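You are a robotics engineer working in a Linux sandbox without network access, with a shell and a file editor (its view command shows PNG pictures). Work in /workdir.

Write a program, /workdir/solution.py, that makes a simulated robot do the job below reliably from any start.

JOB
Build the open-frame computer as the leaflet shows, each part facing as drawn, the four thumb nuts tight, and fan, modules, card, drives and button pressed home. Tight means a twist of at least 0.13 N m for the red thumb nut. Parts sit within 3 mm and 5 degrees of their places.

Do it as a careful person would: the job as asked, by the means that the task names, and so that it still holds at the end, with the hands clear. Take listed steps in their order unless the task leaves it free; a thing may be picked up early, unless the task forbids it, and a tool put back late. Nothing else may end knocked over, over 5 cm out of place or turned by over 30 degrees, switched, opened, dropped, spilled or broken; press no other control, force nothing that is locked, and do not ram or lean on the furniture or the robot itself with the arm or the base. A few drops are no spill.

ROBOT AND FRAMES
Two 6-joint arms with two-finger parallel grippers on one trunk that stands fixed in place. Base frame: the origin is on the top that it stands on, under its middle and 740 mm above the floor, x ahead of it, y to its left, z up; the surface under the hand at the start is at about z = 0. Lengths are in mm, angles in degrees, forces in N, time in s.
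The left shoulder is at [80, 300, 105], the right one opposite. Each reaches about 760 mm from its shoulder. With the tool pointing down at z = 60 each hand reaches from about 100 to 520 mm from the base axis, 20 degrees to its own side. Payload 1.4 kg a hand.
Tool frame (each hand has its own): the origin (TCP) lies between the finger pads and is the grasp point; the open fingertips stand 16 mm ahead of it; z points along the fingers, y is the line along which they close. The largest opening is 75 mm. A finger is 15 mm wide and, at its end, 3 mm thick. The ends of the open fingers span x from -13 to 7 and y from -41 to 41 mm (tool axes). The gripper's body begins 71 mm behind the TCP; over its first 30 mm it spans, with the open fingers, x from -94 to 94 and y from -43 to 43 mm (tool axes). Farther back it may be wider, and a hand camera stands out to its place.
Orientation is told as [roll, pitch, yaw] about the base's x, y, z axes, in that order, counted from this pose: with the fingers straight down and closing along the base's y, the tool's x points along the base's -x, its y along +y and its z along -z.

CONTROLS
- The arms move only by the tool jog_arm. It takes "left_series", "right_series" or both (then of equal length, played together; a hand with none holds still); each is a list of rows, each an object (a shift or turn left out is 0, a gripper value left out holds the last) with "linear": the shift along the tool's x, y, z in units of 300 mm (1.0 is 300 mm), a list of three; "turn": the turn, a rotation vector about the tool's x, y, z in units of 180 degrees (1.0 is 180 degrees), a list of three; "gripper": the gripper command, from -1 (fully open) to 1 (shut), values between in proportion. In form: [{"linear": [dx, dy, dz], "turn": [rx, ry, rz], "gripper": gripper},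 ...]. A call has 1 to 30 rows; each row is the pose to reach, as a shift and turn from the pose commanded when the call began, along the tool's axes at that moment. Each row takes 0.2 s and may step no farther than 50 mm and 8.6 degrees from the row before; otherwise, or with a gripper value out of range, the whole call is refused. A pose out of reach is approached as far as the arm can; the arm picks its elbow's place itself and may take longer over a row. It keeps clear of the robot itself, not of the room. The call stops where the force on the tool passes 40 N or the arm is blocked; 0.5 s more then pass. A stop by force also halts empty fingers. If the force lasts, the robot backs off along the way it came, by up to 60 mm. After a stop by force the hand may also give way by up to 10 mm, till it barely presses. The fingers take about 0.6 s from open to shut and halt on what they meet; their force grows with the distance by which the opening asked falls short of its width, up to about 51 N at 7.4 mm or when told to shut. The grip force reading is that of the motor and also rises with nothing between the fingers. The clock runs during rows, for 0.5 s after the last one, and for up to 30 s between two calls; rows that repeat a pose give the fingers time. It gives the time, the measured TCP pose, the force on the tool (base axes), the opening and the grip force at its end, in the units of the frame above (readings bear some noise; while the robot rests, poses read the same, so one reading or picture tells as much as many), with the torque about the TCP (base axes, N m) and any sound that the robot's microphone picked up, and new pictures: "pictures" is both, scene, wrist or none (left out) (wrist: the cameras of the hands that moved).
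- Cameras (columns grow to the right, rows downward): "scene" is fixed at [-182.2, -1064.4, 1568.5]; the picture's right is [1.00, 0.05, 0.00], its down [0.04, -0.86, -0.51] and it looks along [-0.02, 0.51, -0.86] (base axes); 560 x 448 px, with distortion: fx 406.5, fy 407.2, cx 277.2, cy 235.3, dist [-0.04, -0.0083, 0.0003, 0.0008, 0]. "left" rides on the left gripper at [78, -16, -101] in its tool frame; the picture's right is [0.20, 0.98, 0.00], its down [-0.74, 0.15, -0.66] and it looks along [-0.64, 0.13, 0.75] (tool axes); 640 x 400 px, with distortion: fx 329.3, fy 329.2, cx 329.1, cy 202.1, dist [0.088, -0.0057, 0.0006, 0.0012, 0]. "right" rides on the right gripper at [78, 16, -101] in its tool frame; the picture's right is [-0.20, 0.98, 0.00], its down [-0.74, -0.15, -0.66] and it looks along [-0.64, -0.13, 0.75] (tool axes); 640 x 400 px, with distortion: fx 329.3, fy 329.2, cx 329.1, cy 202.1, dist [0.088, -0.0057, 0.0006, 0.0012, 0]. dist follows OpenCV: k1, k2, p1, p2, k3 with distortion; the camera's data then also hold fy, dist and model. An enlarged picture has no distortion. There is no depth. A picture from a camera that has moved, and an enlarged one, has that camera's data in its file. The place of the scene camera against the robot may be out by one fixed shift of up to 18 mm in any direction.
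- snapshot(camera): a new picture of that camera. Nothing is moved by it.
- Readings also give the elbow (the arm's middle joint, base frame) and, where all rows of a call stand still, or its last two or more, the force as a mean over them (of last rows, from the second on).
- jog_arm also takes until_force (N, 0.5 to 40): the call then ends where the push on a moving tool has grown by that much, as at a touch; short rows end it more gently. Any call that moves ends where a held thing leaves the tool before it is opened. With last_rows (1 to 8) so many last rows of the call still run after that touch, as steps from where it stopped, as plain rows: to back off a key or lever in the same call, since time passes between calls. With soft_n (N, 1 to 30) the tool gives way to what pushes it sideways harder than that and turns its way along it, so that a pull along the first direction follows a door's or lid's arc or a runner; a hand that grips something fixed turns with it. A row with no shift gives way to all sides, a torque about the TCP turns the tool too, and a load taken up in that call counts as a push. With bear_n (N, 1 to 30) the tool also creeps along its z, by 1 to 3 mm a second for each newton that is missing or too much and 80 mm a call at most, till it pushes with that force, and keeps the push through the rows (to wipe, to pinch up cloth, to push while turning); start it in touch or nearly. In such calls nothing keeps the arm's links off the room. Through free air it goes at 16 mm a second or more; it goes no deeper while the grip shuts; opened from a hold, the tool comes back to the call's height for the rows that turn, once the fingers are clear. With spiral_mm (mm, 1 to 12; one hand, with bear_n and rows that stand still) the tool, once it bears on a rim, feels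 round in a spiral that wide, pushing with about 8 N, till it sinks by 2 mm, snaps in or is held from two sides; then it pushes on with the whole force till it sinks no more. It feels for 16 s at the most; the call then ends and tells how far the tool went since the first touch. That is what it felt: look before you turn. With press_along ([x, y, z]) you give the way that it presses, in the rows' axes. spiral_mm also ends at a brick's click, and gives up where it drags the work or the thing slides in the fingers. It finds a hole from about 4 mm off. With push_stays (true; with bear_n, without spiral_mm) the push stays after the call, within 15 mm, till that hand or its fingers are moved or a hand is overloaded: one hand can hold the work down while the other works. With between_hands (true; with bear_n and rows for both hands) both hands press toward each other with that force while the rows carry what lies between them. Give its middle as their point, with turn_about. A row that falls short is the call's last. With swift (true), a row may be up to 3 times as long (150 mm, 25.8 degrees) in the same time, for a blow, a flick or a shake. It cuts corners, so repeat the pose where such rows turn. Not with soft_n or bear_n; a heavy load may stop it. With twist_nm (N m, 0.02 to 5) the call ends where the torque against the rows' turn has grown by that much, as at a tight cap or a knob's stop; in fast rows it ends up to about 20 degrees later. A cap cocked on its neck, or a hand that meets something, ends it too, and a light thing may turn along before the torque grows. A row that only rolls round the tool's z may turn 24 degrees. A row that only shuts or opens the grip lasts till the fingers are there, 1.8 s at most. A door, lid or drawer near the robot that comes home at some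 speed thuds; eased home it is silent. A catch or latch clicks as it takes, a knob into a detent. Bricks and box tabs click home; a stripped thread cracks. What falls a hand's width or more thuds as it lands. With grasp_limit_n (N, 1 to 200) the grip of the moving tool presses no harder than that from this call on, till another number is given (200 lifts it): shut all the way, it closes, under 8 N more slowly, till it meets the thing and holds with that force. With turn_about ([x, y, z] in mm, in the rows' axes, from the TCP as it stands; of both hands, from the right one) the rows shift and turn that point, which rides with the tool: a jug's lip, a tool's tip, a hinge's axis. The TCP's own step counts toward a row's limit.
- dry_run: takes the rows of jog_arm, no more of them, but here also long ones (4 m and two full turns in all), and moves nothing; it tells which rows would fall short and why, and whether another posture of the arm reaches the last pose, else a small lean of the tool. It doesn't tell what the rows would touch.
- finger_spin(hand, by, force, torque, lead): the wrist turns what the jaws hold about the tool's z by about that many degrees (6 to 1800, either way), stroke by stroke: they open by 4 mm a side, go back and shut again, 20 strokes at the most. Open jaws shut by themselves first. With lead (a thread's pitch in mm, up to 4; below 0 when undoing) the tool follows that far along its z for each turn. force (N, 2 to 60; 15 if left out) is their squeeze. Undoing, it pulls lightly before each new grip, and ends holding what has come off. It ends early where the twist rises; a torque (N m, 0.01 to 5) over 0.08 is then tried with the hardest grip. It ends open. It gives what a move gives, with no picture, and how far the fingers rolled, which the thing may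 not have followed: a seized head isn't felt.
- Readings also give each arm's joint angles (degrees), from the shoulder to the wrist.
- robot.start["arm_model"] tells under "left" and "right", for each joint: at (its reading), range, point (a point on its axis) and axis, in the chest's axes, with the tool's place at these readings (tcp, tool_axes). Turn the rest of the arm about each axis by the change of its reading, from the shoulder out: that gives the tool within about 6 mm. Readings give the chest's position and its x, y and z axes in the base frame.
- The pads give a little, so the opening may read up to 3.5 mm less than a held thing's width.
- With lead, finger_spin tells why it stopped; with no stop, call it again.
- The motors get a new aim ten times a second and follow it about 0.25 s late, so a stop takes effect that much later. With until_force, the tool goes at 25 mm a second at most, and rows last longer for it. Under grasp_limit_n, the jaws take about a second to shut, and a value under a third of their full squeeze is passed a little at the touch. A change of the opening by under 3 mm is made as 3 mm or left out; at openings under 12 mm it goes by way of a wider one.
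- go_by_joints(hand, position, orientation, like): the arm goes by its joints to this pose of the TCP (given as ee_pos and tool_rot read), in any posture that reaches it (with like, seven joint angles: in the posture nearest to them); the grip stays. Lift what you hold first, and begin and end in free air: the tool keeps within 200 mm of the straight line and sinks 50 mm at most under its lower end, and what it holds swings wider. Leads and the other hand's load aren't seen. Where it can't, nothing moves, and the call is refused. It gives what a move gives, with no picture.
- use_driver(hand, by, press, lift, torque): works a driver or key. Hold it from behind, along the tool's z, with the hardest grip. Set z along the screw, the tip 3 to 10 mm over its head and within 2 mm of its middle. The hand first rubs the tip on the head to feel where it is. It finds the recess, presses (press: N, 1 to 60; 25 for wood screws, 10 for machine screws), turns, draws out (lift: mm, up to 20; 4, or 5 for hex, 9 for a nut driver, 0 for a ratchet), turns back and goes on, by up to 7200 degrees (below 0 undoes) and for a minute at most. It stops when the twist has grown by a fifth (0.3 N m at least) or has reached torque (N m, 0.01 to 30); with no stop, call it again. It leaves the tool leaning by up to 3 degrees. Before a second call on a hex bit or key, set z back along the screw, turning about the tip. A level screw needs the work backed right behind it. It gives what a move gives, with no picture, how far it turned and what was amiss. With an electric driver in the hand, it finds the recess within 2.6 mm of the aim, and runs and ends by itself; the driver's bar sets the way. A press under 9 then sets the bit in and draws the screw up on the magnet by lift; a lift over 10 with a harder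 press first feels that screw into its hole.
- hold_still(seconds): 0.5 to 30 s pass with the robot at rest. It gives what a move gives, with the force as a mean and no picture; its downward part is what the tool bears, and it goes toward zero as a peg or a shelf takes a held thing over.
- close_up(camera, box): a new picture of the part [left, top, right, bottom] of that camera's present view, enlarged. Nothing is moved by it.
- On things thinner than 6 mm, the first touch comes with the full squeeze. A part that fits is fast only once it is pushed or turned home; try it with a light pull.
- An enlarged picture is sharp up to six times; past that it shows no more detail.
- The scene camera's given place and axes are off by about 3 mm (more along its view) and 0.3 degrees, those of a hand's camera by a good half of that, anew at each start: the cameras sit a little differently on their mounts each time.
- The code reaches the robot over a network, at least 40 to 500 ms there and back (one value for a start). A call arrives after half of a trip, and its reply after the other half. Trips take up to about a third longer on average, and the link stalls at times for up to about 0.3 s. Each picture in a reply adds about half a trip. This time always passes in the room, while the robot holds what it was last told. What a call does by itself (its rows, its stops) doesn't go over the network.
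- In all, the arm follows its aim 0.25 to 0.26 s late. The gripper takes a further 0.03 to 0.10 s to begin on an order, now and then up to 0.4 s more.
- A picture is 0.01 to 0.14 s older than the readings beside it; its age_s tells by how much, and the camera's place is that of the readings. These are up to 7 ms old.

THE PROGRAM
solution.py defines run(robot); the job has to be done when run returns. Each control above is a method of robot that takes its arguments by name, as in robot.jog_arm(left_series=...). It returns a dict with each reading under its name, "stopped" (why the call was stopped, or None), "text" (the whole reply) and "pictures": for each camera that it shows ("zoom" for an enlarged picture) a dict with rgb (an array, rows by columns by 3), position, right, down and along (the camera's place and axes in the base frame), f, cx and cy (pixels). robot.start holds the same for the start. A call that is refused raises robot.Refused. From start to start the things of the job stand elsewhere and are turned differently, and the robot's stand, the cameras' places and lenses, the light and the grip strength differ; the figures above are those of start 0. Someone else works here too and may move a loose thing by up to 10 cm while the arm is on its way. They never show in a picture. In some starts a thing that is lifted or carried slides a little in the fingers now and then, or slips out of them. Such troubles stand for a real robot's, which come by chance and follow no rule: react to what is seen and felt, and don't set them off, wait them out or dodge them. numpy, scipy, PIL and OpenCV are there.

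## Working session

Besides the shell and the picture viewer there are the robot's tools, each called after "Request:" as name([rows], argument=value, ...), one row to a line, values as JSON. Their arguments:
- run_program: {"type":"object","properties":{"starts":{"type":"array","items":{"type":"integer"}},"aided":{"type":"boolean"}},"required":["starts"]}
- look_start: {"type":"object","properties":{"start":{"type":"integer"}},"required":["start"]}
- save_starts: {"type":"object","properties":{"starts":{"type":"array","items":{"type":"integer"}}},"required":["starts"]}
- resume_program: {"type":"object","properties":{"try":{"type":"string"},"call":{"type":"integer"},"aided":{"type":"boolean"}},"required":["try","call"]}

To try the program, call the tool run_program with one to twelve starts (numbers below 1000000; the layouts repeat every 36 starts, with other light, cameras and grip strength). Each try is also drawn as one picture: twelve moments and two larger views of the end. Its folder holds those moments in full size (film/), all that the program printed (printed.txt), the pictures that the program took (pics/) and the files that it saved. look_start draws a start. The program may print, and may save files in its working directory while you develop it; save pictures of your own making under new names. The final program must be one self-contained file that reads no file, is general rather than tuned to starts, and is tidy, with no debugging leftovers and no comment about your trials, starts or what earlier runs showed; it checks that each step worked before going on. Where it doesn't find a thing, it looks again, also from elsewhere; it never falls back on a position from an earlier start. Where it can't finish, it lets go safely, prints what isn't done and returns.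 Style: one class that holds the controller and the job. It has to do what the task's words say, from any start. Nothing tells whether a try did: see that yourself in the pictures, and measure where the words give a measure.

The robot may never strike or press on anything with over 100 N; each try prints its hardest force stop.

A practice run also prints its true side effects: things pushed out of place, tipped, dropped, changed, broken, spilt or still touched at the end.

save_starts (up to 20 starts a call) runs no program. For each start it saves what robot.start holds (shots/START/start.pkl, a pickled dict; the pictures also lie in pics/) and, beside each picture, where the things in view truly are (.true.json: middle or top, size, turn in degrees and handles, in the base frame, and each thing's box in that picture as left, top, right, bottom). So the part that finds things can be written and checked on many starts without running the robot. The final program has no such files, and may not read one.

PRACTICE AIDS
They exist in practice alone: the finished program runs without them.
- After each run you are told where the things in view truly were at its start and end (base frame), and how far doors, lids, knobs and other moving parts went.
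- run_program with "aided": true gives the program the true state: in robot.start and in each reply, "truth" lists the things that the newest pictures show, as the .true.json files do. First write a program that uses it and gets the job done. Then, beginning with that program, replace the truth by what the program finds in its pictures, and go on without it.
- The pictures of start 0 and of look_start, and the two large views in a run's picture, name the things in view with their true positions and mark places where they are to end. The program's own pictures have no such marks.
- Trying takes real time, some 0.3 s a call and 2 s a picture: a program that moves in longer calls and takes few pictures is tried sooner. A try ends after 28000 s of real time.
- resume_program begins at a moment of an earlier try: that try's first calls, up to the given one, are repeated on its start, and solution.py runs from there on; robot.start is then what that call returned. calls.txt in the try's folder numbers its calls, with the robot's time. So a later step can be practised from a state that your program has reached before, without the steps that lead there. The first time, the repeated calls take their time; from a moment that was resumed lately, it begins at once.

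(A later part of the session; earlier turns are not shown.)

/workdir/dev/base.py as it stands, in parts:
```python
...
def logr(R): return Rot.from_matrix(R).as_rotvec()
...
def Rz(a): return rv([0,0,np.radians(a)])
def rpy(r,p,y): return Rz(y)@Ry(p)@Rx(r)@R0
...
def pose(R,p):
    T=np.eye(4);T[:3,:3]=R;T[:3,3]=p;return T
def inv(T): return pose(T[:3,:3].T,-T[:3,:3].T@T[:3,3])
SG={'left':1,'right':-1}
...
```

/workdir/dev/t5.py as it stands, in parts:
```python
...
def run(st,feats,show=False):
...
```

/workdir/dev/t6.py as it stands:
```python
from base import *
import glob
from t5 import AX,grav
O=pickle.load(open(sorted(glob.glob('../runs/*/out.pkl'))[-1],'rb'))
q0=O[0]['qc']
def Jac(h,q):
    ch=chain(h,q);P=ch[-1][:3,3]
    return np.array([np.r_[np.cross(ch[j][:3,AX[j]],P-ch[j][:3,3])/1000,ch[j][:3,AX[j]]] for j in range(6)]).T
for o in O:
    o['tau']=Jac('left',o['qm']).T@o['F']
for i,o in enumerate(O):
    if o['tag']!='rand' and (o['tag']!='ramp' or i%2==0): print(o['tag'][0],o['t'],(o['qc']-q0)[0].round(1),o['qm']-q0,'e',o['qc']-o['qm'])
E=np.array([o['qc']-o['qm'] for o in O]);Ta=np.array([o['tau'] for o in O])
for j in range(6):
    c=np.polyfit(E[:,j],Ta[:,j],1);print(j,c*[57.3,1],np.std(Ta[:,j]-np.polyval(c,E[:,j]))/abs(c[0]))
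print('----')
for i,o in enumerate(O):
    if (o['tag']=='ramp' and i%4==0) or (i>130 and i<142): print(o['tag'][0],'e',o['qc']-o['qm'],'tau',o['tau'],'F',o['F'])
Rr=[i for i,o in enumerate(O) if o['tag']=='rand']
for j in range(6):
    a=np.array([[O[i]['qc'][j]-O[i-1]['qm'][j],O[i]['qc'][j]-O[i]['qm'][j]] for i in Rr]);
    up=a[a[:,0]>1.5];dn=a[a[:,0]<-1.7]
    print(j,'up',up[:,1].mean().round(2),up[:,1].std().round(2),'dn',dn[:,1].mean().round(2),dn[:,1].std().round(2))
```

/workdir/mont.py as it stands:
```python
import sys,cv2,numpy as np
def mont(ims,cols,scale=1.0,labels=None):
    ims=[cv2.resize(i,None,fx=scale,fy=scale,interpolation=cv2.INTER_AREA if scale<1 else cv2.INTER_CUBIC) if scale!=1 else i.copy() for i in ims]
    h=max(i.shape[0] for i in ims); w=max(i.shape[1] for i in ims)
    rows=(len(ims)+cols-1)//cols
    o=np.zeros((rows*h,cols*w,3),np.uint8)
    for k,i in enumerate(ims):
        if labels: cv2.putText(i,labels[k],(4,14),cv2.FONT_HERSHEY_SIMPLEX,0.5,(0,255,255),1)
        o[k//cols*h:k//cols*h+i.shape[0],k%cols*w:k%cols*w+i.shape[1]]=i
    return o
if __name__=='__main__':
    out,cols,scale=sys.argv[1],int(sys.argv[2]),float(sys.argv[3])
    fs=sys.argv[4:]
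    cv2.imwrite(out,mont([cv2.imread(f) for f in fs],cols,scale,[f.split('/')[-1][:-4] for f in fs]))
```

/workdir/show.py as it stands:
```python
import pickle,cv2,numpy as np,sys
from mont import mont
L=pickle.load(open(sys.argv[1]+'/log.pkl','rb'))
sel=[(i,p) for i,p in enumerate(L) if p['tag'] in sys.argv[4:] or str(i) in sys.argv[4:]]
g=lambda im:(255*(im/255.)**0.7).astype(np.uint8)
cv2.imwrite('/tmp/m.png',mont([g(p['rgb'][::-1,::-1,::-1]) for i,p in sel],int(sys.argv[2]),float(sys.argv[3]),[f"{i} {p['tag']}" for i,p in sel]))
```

View /tmp/m1.png

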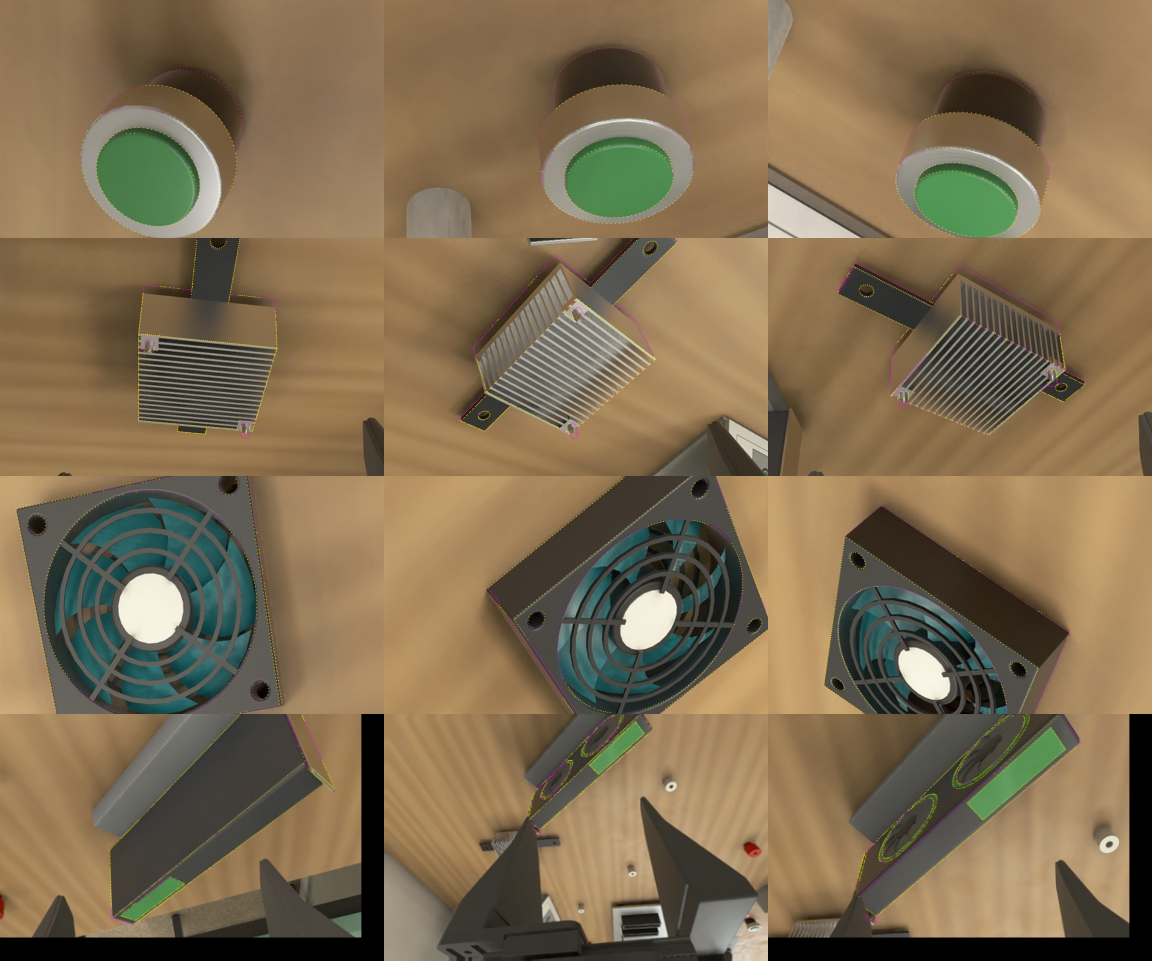

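View /tmp/c_frame.png

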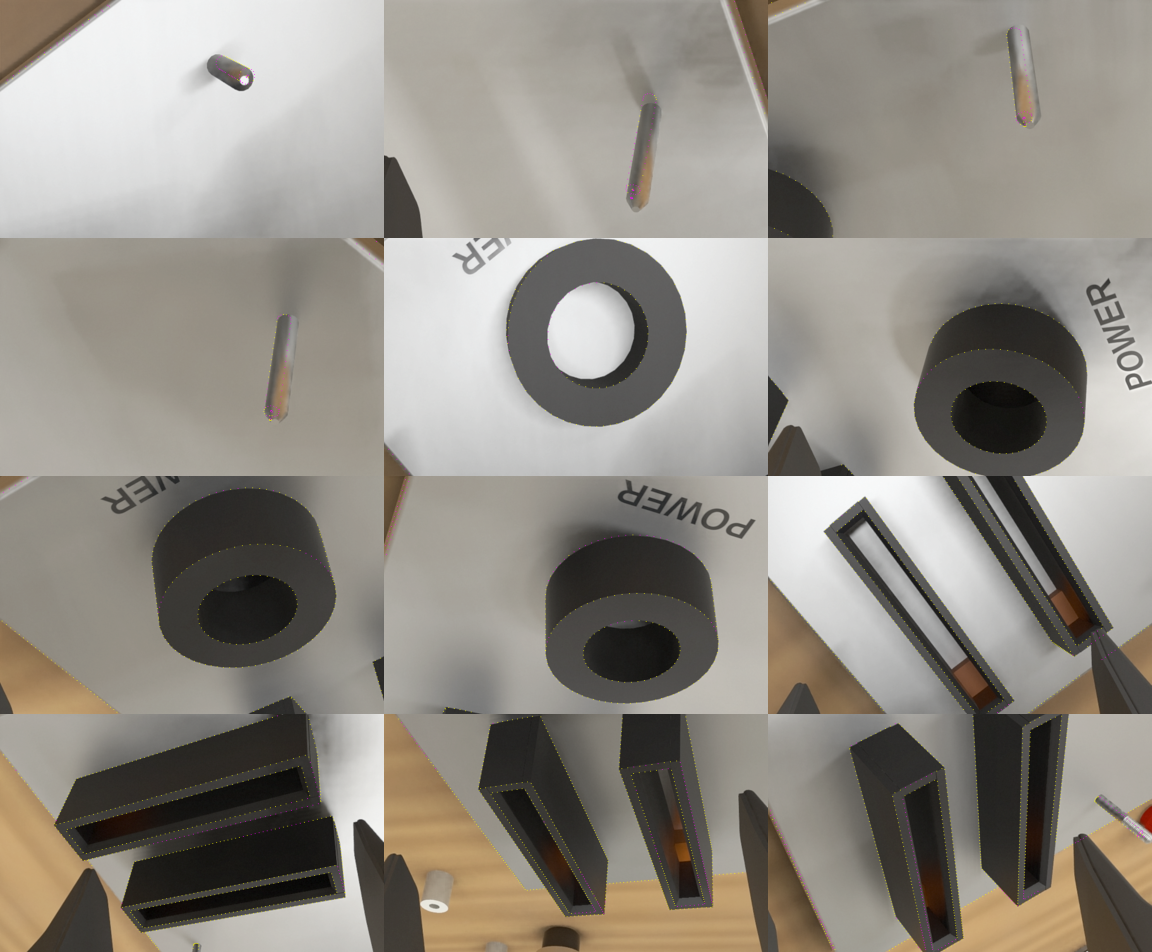

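```bash
cd /workdir/dev; export OMP_NUM_THREADS=1 OPENBLAS_NUM_THREADS=1; python t6.py | cut -c1-130 | head -62; python - <<'E'
from t5 import *
for st in(0,36,26): run(st,['off','base','tool','e','grav'],1)
E
cat ../runs/009_start21/pics/$(ls ../runs/009_start21/pics | grep json | head -3 | tail -1) | head -c 600; head -5 ../runs/009_start21/calls.txt | cut -c1-300
```

```text
0 1.0 0.0 [-0.14  1.61 -1.05  1.34 -0.67  2.36] e [ 0.14 -1.61  1.05 -1.34  0.67 -2.36]
h 2.5 0.0 [-0.16  1.54 -1.1   0.73 -0.64  0.64] e [ 0.16 -1.54  1.1  -0.73  0.64 -0.64]
h 6.1 0.0 [-0.14  1.49 -1.02  0.71 -0.64  0.66] e [ 0.14 -1.49  1.02 -0.71  0.64 -0.66]
h 11.6 0.0 [-0.1   1.4  -0.88  0.65 -0.64  0.61] e [ 0.1  -1.4   0.88 -0.65  0.64 -0.61]
h 19.2 0.0 [-0.08  1.3  -0.75  0.62 -0.64  0.62] e [ 0.08 -1.3   0.75 -0.62  0.64 -0.62]
r 20.7 0.2 [-0.08  1.28 -0.71  0.34 -0.46  0.62] e [ 0.28 -1.08  0.51 -0.54  0.66 -0.42]
r 22.2 0.6 [ 0.24  1.22 -0.58 -0.18 -0.23  0.64] e [ 0.36 -0.62 -0.02 -0.42  0.83 -0.04]
r 24.0 1.0 [ 0.65  1.36 -0.8  -0.44  0.07  0.65] e [ 0.35 -0.36 -0.2  -0.56  0.93  0.35]
r 25.5 1.4 [ 1.08  1.38 -0.82 -0.97  0.42  0.78] e [ 0.32  0.02 -0.58 -0.43  0.98  0.62]
r 27.0 1.8 [ 1.35  1.36 -0.81 -1.43  0.96  1.25] e [ 0.45  0.44 -0.99 -0.37  0.84  0.55]
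r 28.5 2.2 [ 1.81  1.43 -1.1  -1.65  1.28  1.52] e [ 0.39  0.77 -1.1  -0.55  0.92  0.68]
r 30.1 2.6 [ 2.16  1.75 -1.52 -1.87  1.65  2.17] e [ 0.44  0.85 -1.08 -0.73  0.95  0.43]
r 31.6 3.0 [ 2.73  2.01 -1.84 -2.27  1.95  2.54] e [ 0.27  0.99 -1.16 -0.73  1.05  0.46]
r 33.1 2.6 [ 2.6   2.06 -1.96 -2.42  1.9   2.5 ] e [ 0.    0.54 -0.64 -0.18  0.7   0.1 ]
r 34.6 2.2 [ 2.43  1.98 -1.85 -2.45  1.91  2.44] e [-0.23  0.22 -0.35  0.25  0.29 -0.24]
r 36.2 1.8 [ 2.37  2.02 -1.89 -2.37  1.78  2.48] e [-0.57 -0.22  0.09  0.57  0.02 -0.68]
r 37.7 1.4 [ 1.85  1.99 -1.85 -2.08  1.72  2.16] e [-0.45 -0.59  0.45  0.68 -0.32 -0.76]
r 39.2 1.0 [ 1.65  1.95 -1.59 -1.67  1.69  1.65] e [-0.65 -0.95  0.59  0.67 -0.69 -0.65]
r 40.8 0.6 [ 1.14  1.9  -1.19 -1.45  1.54  1.43] e [-0.54 -1.3   0.59  0.85 -0.94 -0.83]
r 42.3 0.2 [ 0.86  1.7  -0.87 -0.83  1.14  0.86] e [-0.66 -1.5   0.67  0.63 -0.94 -0.66]
r 43.8 -0.2 [ 0.38  1.24 -0.44 -0.71  0.7   0.68] e [-0.58 -1.44  0.64  0.91 -0.9  -0.88]
r 45.4 -0.6 [-0.19  0.93 -0.14  0.03  0.29  0.12] e [-0.41 -1.53  0.74  0.57 -0.89 -0.72]
r 47.0 -1.0 [-0.58  0.09  0.44  0.27 -0.13 -0.38] e [-0.42 -1.09  0.56  0.73 -0.87 -0.62]
r 48.6 -1.4 [-0.93 -0.1   0.6   0.91 -0.54 -0.83] e [-0.47 -1.3   0.8   0.49 -0.86 -0.57]
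r 50.1 -1.8 [-1.52 -0.29  0.88  1.19 -0.66 -1.21] e [-0.28 -1.51  0.92  0.61 -1.14 -0.59]
r 51.9 -2.2 [-1.91 -0.8   1.44  1.52 -1.11 -1.5 ] e [-0.29 -1.4   0.76  0.68 -1.09 -0.7 ]
r 53.5 -2.6 [-2.23 -1.17  1.73  2.14 -1.41 -2.01] e [-0.37 -1.43  0.87  0.46 -1.19 -0.59]
r 55.1 -3.0 [-2.43 -1.47  1.94  2.62 -2.1  -2.4 ] e [-0.57 -1.53  1.06  0.38 -0.9  -0.6 ]
h 56.6 -3.0 [-2.5  -1.51  1.99  2.61 -2.1  -2.48] e [-0.5  -1.49  1.01  0.39 -0.9  -0.52]
h 60.2 -3.0 [-2.53 -1.61  2.15  2.55 -2.1  -2.51] e [-0.47 -1.39  0.85  0.45 -0.9  -0.49]
h 65.7 -3.0 [-2.57 -1.62  2.18  2.62 -2.14 -2.55] e [-0.43 -1.38  0.82  0.38 -0.86 -0.45]
h 73.3 -3.0 [-2.61 -1.72  2.24  2.66 -2.13 -2.49] e [-0.39 -1.28  0.76  0.34 -0.87 -0.51]
s 74.0 0.0 [-0.46 -1.14  1.3   1.09 -1.02 -1.16] e [ 0.46  1.14 -1.3  -1.09  1.02  1.16]
h 75.1 0.0 [-0.32 -1.07  1.4   0.58 -0.8  -0.72] e [ 0.32  1.07 -1.4  -0.58  0.8   0.72]
h 76.2 0.0 [-0.31 -1.05  1.35  0.61 -0.8  -0.71] e [ 0.31  1.05 -1.35 -0.61  0.8   0.71]
s 76.9 1.0 [ 0.46  0.08  0.4  -0.47  0.    0.16] e [ 0.54  0.92 -1.4  -0.53  1.    0.84]
h 78.0 1.0 [ 0.5   0.08  0.4  -0.68  0.05  0.4 ] e [ 0.5   0.92 -1.4  -0.32  0.95  0.6 ]
h 79.0 1.0 [ 0.51  0.12  0.32 -0.64  0.05  0.41] e [ 0.49  0.88 -1.32 -0.36  0.95  0.59]
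s 79.8 2.0 [ 1.39  1.3  -0.95 -1.27  1.19  0.89] e [ 0.61  0.7  -1.05 -0.73  0.81  1.11]
h 80.8 2.0 [ 1.42  1.38 -1.   -1.47  1.33  1.32] e [ 0.58  0.62 -1.   -0.53  0.67  0.68]
h 81.9 2.0 [ 1.42  1.3  -0.93 -1.56  1.35  1.32] e [ 0.58  0.7  -1.07 -0.44  0.65  0.68]
s 82.8 3.0 [ 2.51  1.85 -1.61 -2.44  1.89  2.11] e [ 0.49  1.15 -1.39 -0.56  1.11  0.89]
h 83.8 3.0 [ 2.44  1.92 -1.71 -2.6   2.35  2.15] e [ 0.56  1.08 -1.29 -0.4   0.65  0.85]
h 84.9 3.0 [ 2.46  1.95 -1.78 -2.57  2.35  2.17] e [ 0.54  1.05 -1.22 -0.43  0.65  0.83]
s 85.6 1.0 [ 1.36  1.83 -1.65 -2.16  1.95  1.86] e [-0.36 -0.83  0.65  1.16 -0.95 -0.86]
h 86.7 1.0 [ 1.28  1.79 -1.6  -1.58  1.81  1.58] e [-0.28 -0.79  0.6   0.58 -0.81 -0.58]
h 87.7 1.0 [ 1.27  1.77 -1.57 -1.59  1.81  1.57] e [-0.27 -0.77  0.57  0.59 -0.81 -0.57]
s 88.5 0.0 [ 0.44  1.77 -1.12 -0.86  1.1   0.64] e [-0.44 -1.77  1.12  0.86 -1.1  -0.64]
h 89.5 0.0 [ 0.43  1.73 -1.1  -0.75  1.07  0.52] e [-0.43 -1.73  1.1   0.75 -1.07 -0.52]
h 90.6 0.0 [ 0.42  1.71 -1.07 -0.76  1.07  0.52] e [-0.42 -1.71  1.07  0.76 -1.07 -0.52]
s 91.4 -1.0 [-0.58  0.56  0.31 -0.01  0.06 -0.08] e [-0.42 -1.56  0.69  1.01 -1.06 -0.92]
h 92.4 -1.0 [-0.58  0.61  0.28  0.41 -0.17 -0.08] e [-0.42 -1.61  0.72  0.59 -0.83 -0.92]
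h 93.5 -1.0 [-0.59  0.59  0.29  0.42 -0.17 -0.08] e [-0.41 -1.59  0.71  0.58 -0.83 -0.92]
s 94.2 -2.0 [-1.6  -0.6   1.43  1.02 -1.1  -1.1 ] e [-0.4  -1.4   0.57  0.98 -0.9  -0.9 ]
h 95.3 -2.0 [-1.65 -0.6   1.25  1.36 -1.27 -1.34] e [-0.35 -1.4   0.75  0.64 -0.73 -0.66]
h 96.3 -2.0 [-1.66 -0.62  1.27  1.36 -1.27 -1.35] e [-0.34 -1.38  0.73  0.64 -0.73 -0.65]
s 97.1 -3.0 [-2.62 -1.18  2.02  2.26 -2.09 -2.29] e [-0.38 -1.82  0.98  0.74 -0.91 -0.71]
h 98.2 -3.0 [-2.63 -1.36  2.27  2.33 -2.26 -2.5 ] e [-0.37 -1.64  0.73  0.67 -0.74 -0.5 ]
h 99.2 -3.0 [-2.64 -1.4   2.33  2.32 -2.26 -2.51] e [-0.36 -1.6   0.67  0.68 -0.74 -0.49]
0 [-19.96   0.  ] 0.5430457537760972
1 [9.97 0.11] 2.0387408678955508
2 [-61.21  -0.1 ] 0.46249285628897024
0 ['off', 'base', 'tool', 'e', 'grav'] rms [0.47 0.37 0.38 0.13 0.1  0.17] B [ 0.04  0.01  0.01 -0.1 ]
    0 off [ 0.18 -0.73 -0.12 -2.24 -0.6   1.98]
    0 base [-12.24   0.03  -3.69   0.59   0.02   0.18]
    0 tool [-2.54 -0.97 -1.22 -0.15  0.   -1.49]
    0 e [-0.36 -0.07 -0.06 -0.13 -0.15 -0.18]
    0 grav [ 0.    0.04 -0.03  0.15 -0.01  5.4 ]
    1 off [ 0.08  1.23 -1.87 -1.56  0.68  2.35]
    1 base [-3.86 -2.09 -1.51  0.01 -1.38  0.08]
    1 tool [ 0.   -4.54  2.47 -0.08 -0.16 -4.18]
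    1 e [-0.37 -0.09 -0.08 -0.19 -0.17 -0.19]
    1 grav [0.   0.02 0.22 0.08 0.41 4.23]
36 ['off', 'base', 'tool', 'e', 'grav'] rms [0.53 0.4  0.35 0.13 0.12 0.15] B [ 0.04  0.    0.01 -0.09]
    0 off [ 0.22 -0.69 -1.2  -2.15 -0.61  3.91]
    0 base [-12.78   1.    -3.44   0.7    0.03   0.22]
    0 tool [-1.44 -3.35  1.32  0.27 -0.16 -3.56]
    0 e [-0.38 -0.05 -0.04 -0.09 -0.15 -0.16]
    0 grav [ 0.    0.04  0.12  0.07 -0.22  6.49]
    1 off [ 0.04  1.33 -1.64 -1.85  0.66  6.07]
    1 base [-3.87 -1.57  0.62  0.38 -1.49  0.04]
    1 tool [ 1.96 -6.2  -1.64  0.12 -0.19 -8.  ]
    1 e [-0.37 -0.09 -0.06 -0.15 -0.16 -0.17]
    1 grav [ 0.    0.05  0.23  0.25  0.75 -0.39]
26 ['off', 'base', 'tool', 'e', 'grav'] rms [0.4  0.44 0.24 0.12 0.11 0.1 ] B [-0.03  0.01  0.01 -0.12]
    0 off [-0.35  0.06 -0.45  0.06  1.67  2.77]
    0 base [ 3.99 -4.25 -3.88  0.19 -0.91 -0.35]
    0 tool [-1.3   3.31 -2.8  -0.1  -0.12  2.15]
    0 e [-0.45 -0.06 -0.04 -0.1  -0.15 -0.12]
    0 grav [-0.    0.05  0.07  0.31  0.07  7.14]
    1 off [-0.27  0.47  3.47  0.33  1.81  2.25]
    1 base [ 7.7  -1.06 -1.05  0.58 -1.23 -0.27]
    1 tool [ 1.04 -0.68 -4.6   0.01 -0.31 -1.42]
    1 e [-0.46 -0.06 -0.04 -0.07 -0.14 -0.1 ]
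    1 grav [-0.    0.05 -0.39  0.71  0.87  6.25]
{"position": [-1424.1, -741.8, 1272.3], "right": [0.7737, -0.6335, 0.0], "down": [-0.3576, -0.4368, -0.8254], "along": [0.5229, 0.6387, -0.5645], "f": 335.3, "cx": 277.2, "cy": 235.3, "fy": 335.9, "dist": [-0.04, -0.0083, 0.0003, 0.0008, 0], "model": "radial", "age_s": 0.088}1 1.8 s jog_arm
2 1.8 s snapshot
3 1.9 s close_up
4 3.9 s jog_arm
5 4.0 s snapshot
```

```bash
cd /workdir/dev; export OMP_NUM_THREADS=1 OPENBLAS_NUM_THREADS=1; (python t9.py board | grep -v score) ; python - <<'E'
import json,pickle,numpy as np
from base import *
o=[];r=[];dd=[]
for s in range(36):
    th={}
    for c in ['scene','left','right']:
        for t in json.load(open(f'../shots/{s}/pics/000_{c}.true.json'))['things']: th.setdefault(t['name'],{})[tuple(t['centre'])]=t
    for a,b,L in(('graphics card','card stand',o),('ram module','module stand',r),('solid-state drive','drive stand',dd)):
        if a in th and b in th:
            S=list(th[b].values())[0]
            for t in th[a].values(): L.append([*(Rz(-S['yaw'])@(np.array(t['centre'])-S['centre'])),t['tilt']])
o=np.array(o);print(o.mean(0),o.std(0),o[:,0].round(1));r=np.array(r);print(r[r[:,1]>0].mean(0),r[r[:,1]<0].mean(0),r[r[:,1]>0].std(0));dd=np.array(dd);print(np.abs(dd).mean(0))
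d=pickle.load(open('../shots/4/start.pkl','rb'));print(d.keys());print(d['arm_model']['left'])
for h in SG:
    X=[]
    for s in range(12):
        d=pickle.load(open(f'../shots/{s}/start.pkl','rb'));p=d['pictures'][h]
        M=inv(pose(rpy(*d[h+'_tool_rot']),d[h+'_ee_pos']))@pose(np.array([p['right'],p['down'],p['along']]).T,p['position']);X.append(np.r_[M[:3,3],np.degrees(logr(M[:3,:3]))])
    print(np.mean(X,0),np.std(X,0))
E
cd ..; python show.py runs/005_start25 4 0.6 0 1 2 3 4 5 6 7 8 9 10 11
```

```text
board {'hx': 94.28, 'hy': 77.25, 'hr': 5.21, 'hi': 2.66, 'r1': -62.04, 'r2': -41.99, 'rx': 16.09, 'rl': 140.62, 'rw': 8.48, 'rh': 7.15, 'rs': 4.05, 'ex': -69.14, 'ey': 14.14, 'ew': 9.12, 'el': 91.59, 'eh': 9.94, 'es': 1.2, 'sx': 22.1, 'sy': 8.16, 'sw': 45.07, 'sh': 2.62, 'tx': -9.12, 'ty': -22.94, 'tl': 10.44, 'px': 22.16, 'pd': 55.19, 'py': 8.22, 'ph': 11.61, 'pr': 1.94, 'pq': 0.82, 'pt': 26.52, 'cx': -22.12, 'cd': 8.02, 'cy': 48.21, 'ch': 7.51, 'cr': 2.8, 'i1': 23.64, 'i2': 29.64, 'i3': 29.66, 'i4': 17.67, 'go': 20.95, 'gi': 15.25, 'gw': 3.27, 'gl': 7.12, 'gh': 5.4, 'v0': -10.01, 'v1': 54.2, 'v2': 42.29, 'v3': 57.49, 'vh': 19.79, 'a1': -45.02, 'b1': -27.15, 'a2': -22.01, 'b2': -2.05, 'a3': 4.09, 'b3': 24.01, 'a4': 31.26, 'b4': 49.04, 'y0': 63.31, 'y1': 85.28}
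[0.56, 0.6, 0.58, 0.62, 0.58, 0.58, 0.57, 0.57, 0.58, 0.58, 0.62, 0.67, 0.63, 0.5, 0.59, 0.65, 0.6, 0.58, 0.6, 0.64, 0.59, 0.59, 0.64, 0.62, 0.66, 0.58, 0.62, 0.63, 0.67, 0.46, 0.58, 0.65, 0.55, 0.42, 0.59, 0.57, 0.61, 0.56, 0.61, 0.55, 0.59, 0.7, 0.65, 0.75, 0.71, 0.37, 0.56, 0.54, 0.56]
[-1.25 -2.9  34.    2.  ] [0.5 0.4 0.  0. ] [-2.4 -0.6 -1.6 -1.3 -0.8 -0.5 -0.8 -1.1 -1.2 -0.8 -2.1 -1.5 -0.9 -1.  -1.2 -1.3 -0.6 -1.7 -2.2 -1.4 -0.7 -1.  -1.4 -1.7 -1.5]
[ 0.11 18.92 16.    4.  ] [  0.19 -18.92  16.     4.  ] [0.41 0.42 0.   0.  ]
[20.12  0.31 43.    0.21]
dict_keys(['stopped', 'text', 'time', 'left_ee_pos', 'left_tool_rot', 'left_force', 'left_ft_torque', 'left_gripper_width', 'left_grip_force', 'left_joint angles', 'left_elbow', 'right_ee_pos', 'right_tool_rot', 'right_force', 'right_ft_torque', 'right_gripper_width', 'right_grip_force', 'right_joint angles', 'right_elbow', 'chest position', 'chest axes', 'pictures', 'arm_model'])
{'at': [0.56, 25.16, 0.0, 76.7, 78.52, 89.28, 0.89], 'range': [[-148.0, 173.0], [-88.0, 118.0], [0.0, 0.0], [2.0, 175.0], [-88.0, 88.0], [2.0, 178.0], [-118.0, 118.0]], 'point': [[60.0, 300.0, -40.9], [80.0, 299.8, 0.0], [80.0, 299.8, 0.0], [192.2, 298.7, 239.0], [444.3, 296.2, 247.3], [483.3, 295.9, 173.1], [443.6, 295.8, 138.0]], 'axis': [[0.0, 0.0, -1.0], [0.0098, 1.0, 0.0], [0.0, 0.0, 0.0], [0.0098, 1.0, 0.0], [0.0098, 1.0, 0.0], [0.9999, -0.0098, -0.0066], [0.0067, 0.0124, 0.9999]], 'slides': [False, False, False, False, False, False, False], 'tcp': [398.7, 293.9, 7.4], 'tool_axes': [[-1.0, -0.0058, 0.0068], [-0.0059, 0.9999, -0.0124], [-0.0067, -0.0124, -0.9999]]}
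[  77.71  -16.1  -101.59  -34.38  -27.95   74.72] [0.3  0.18 0.12 0.07 0.04 0.07]
[  77.51   16.08 -100.73  -29.51  -36.23   96.84] [0.36 0.39 0.21 0.07 0.05 0.06]
```

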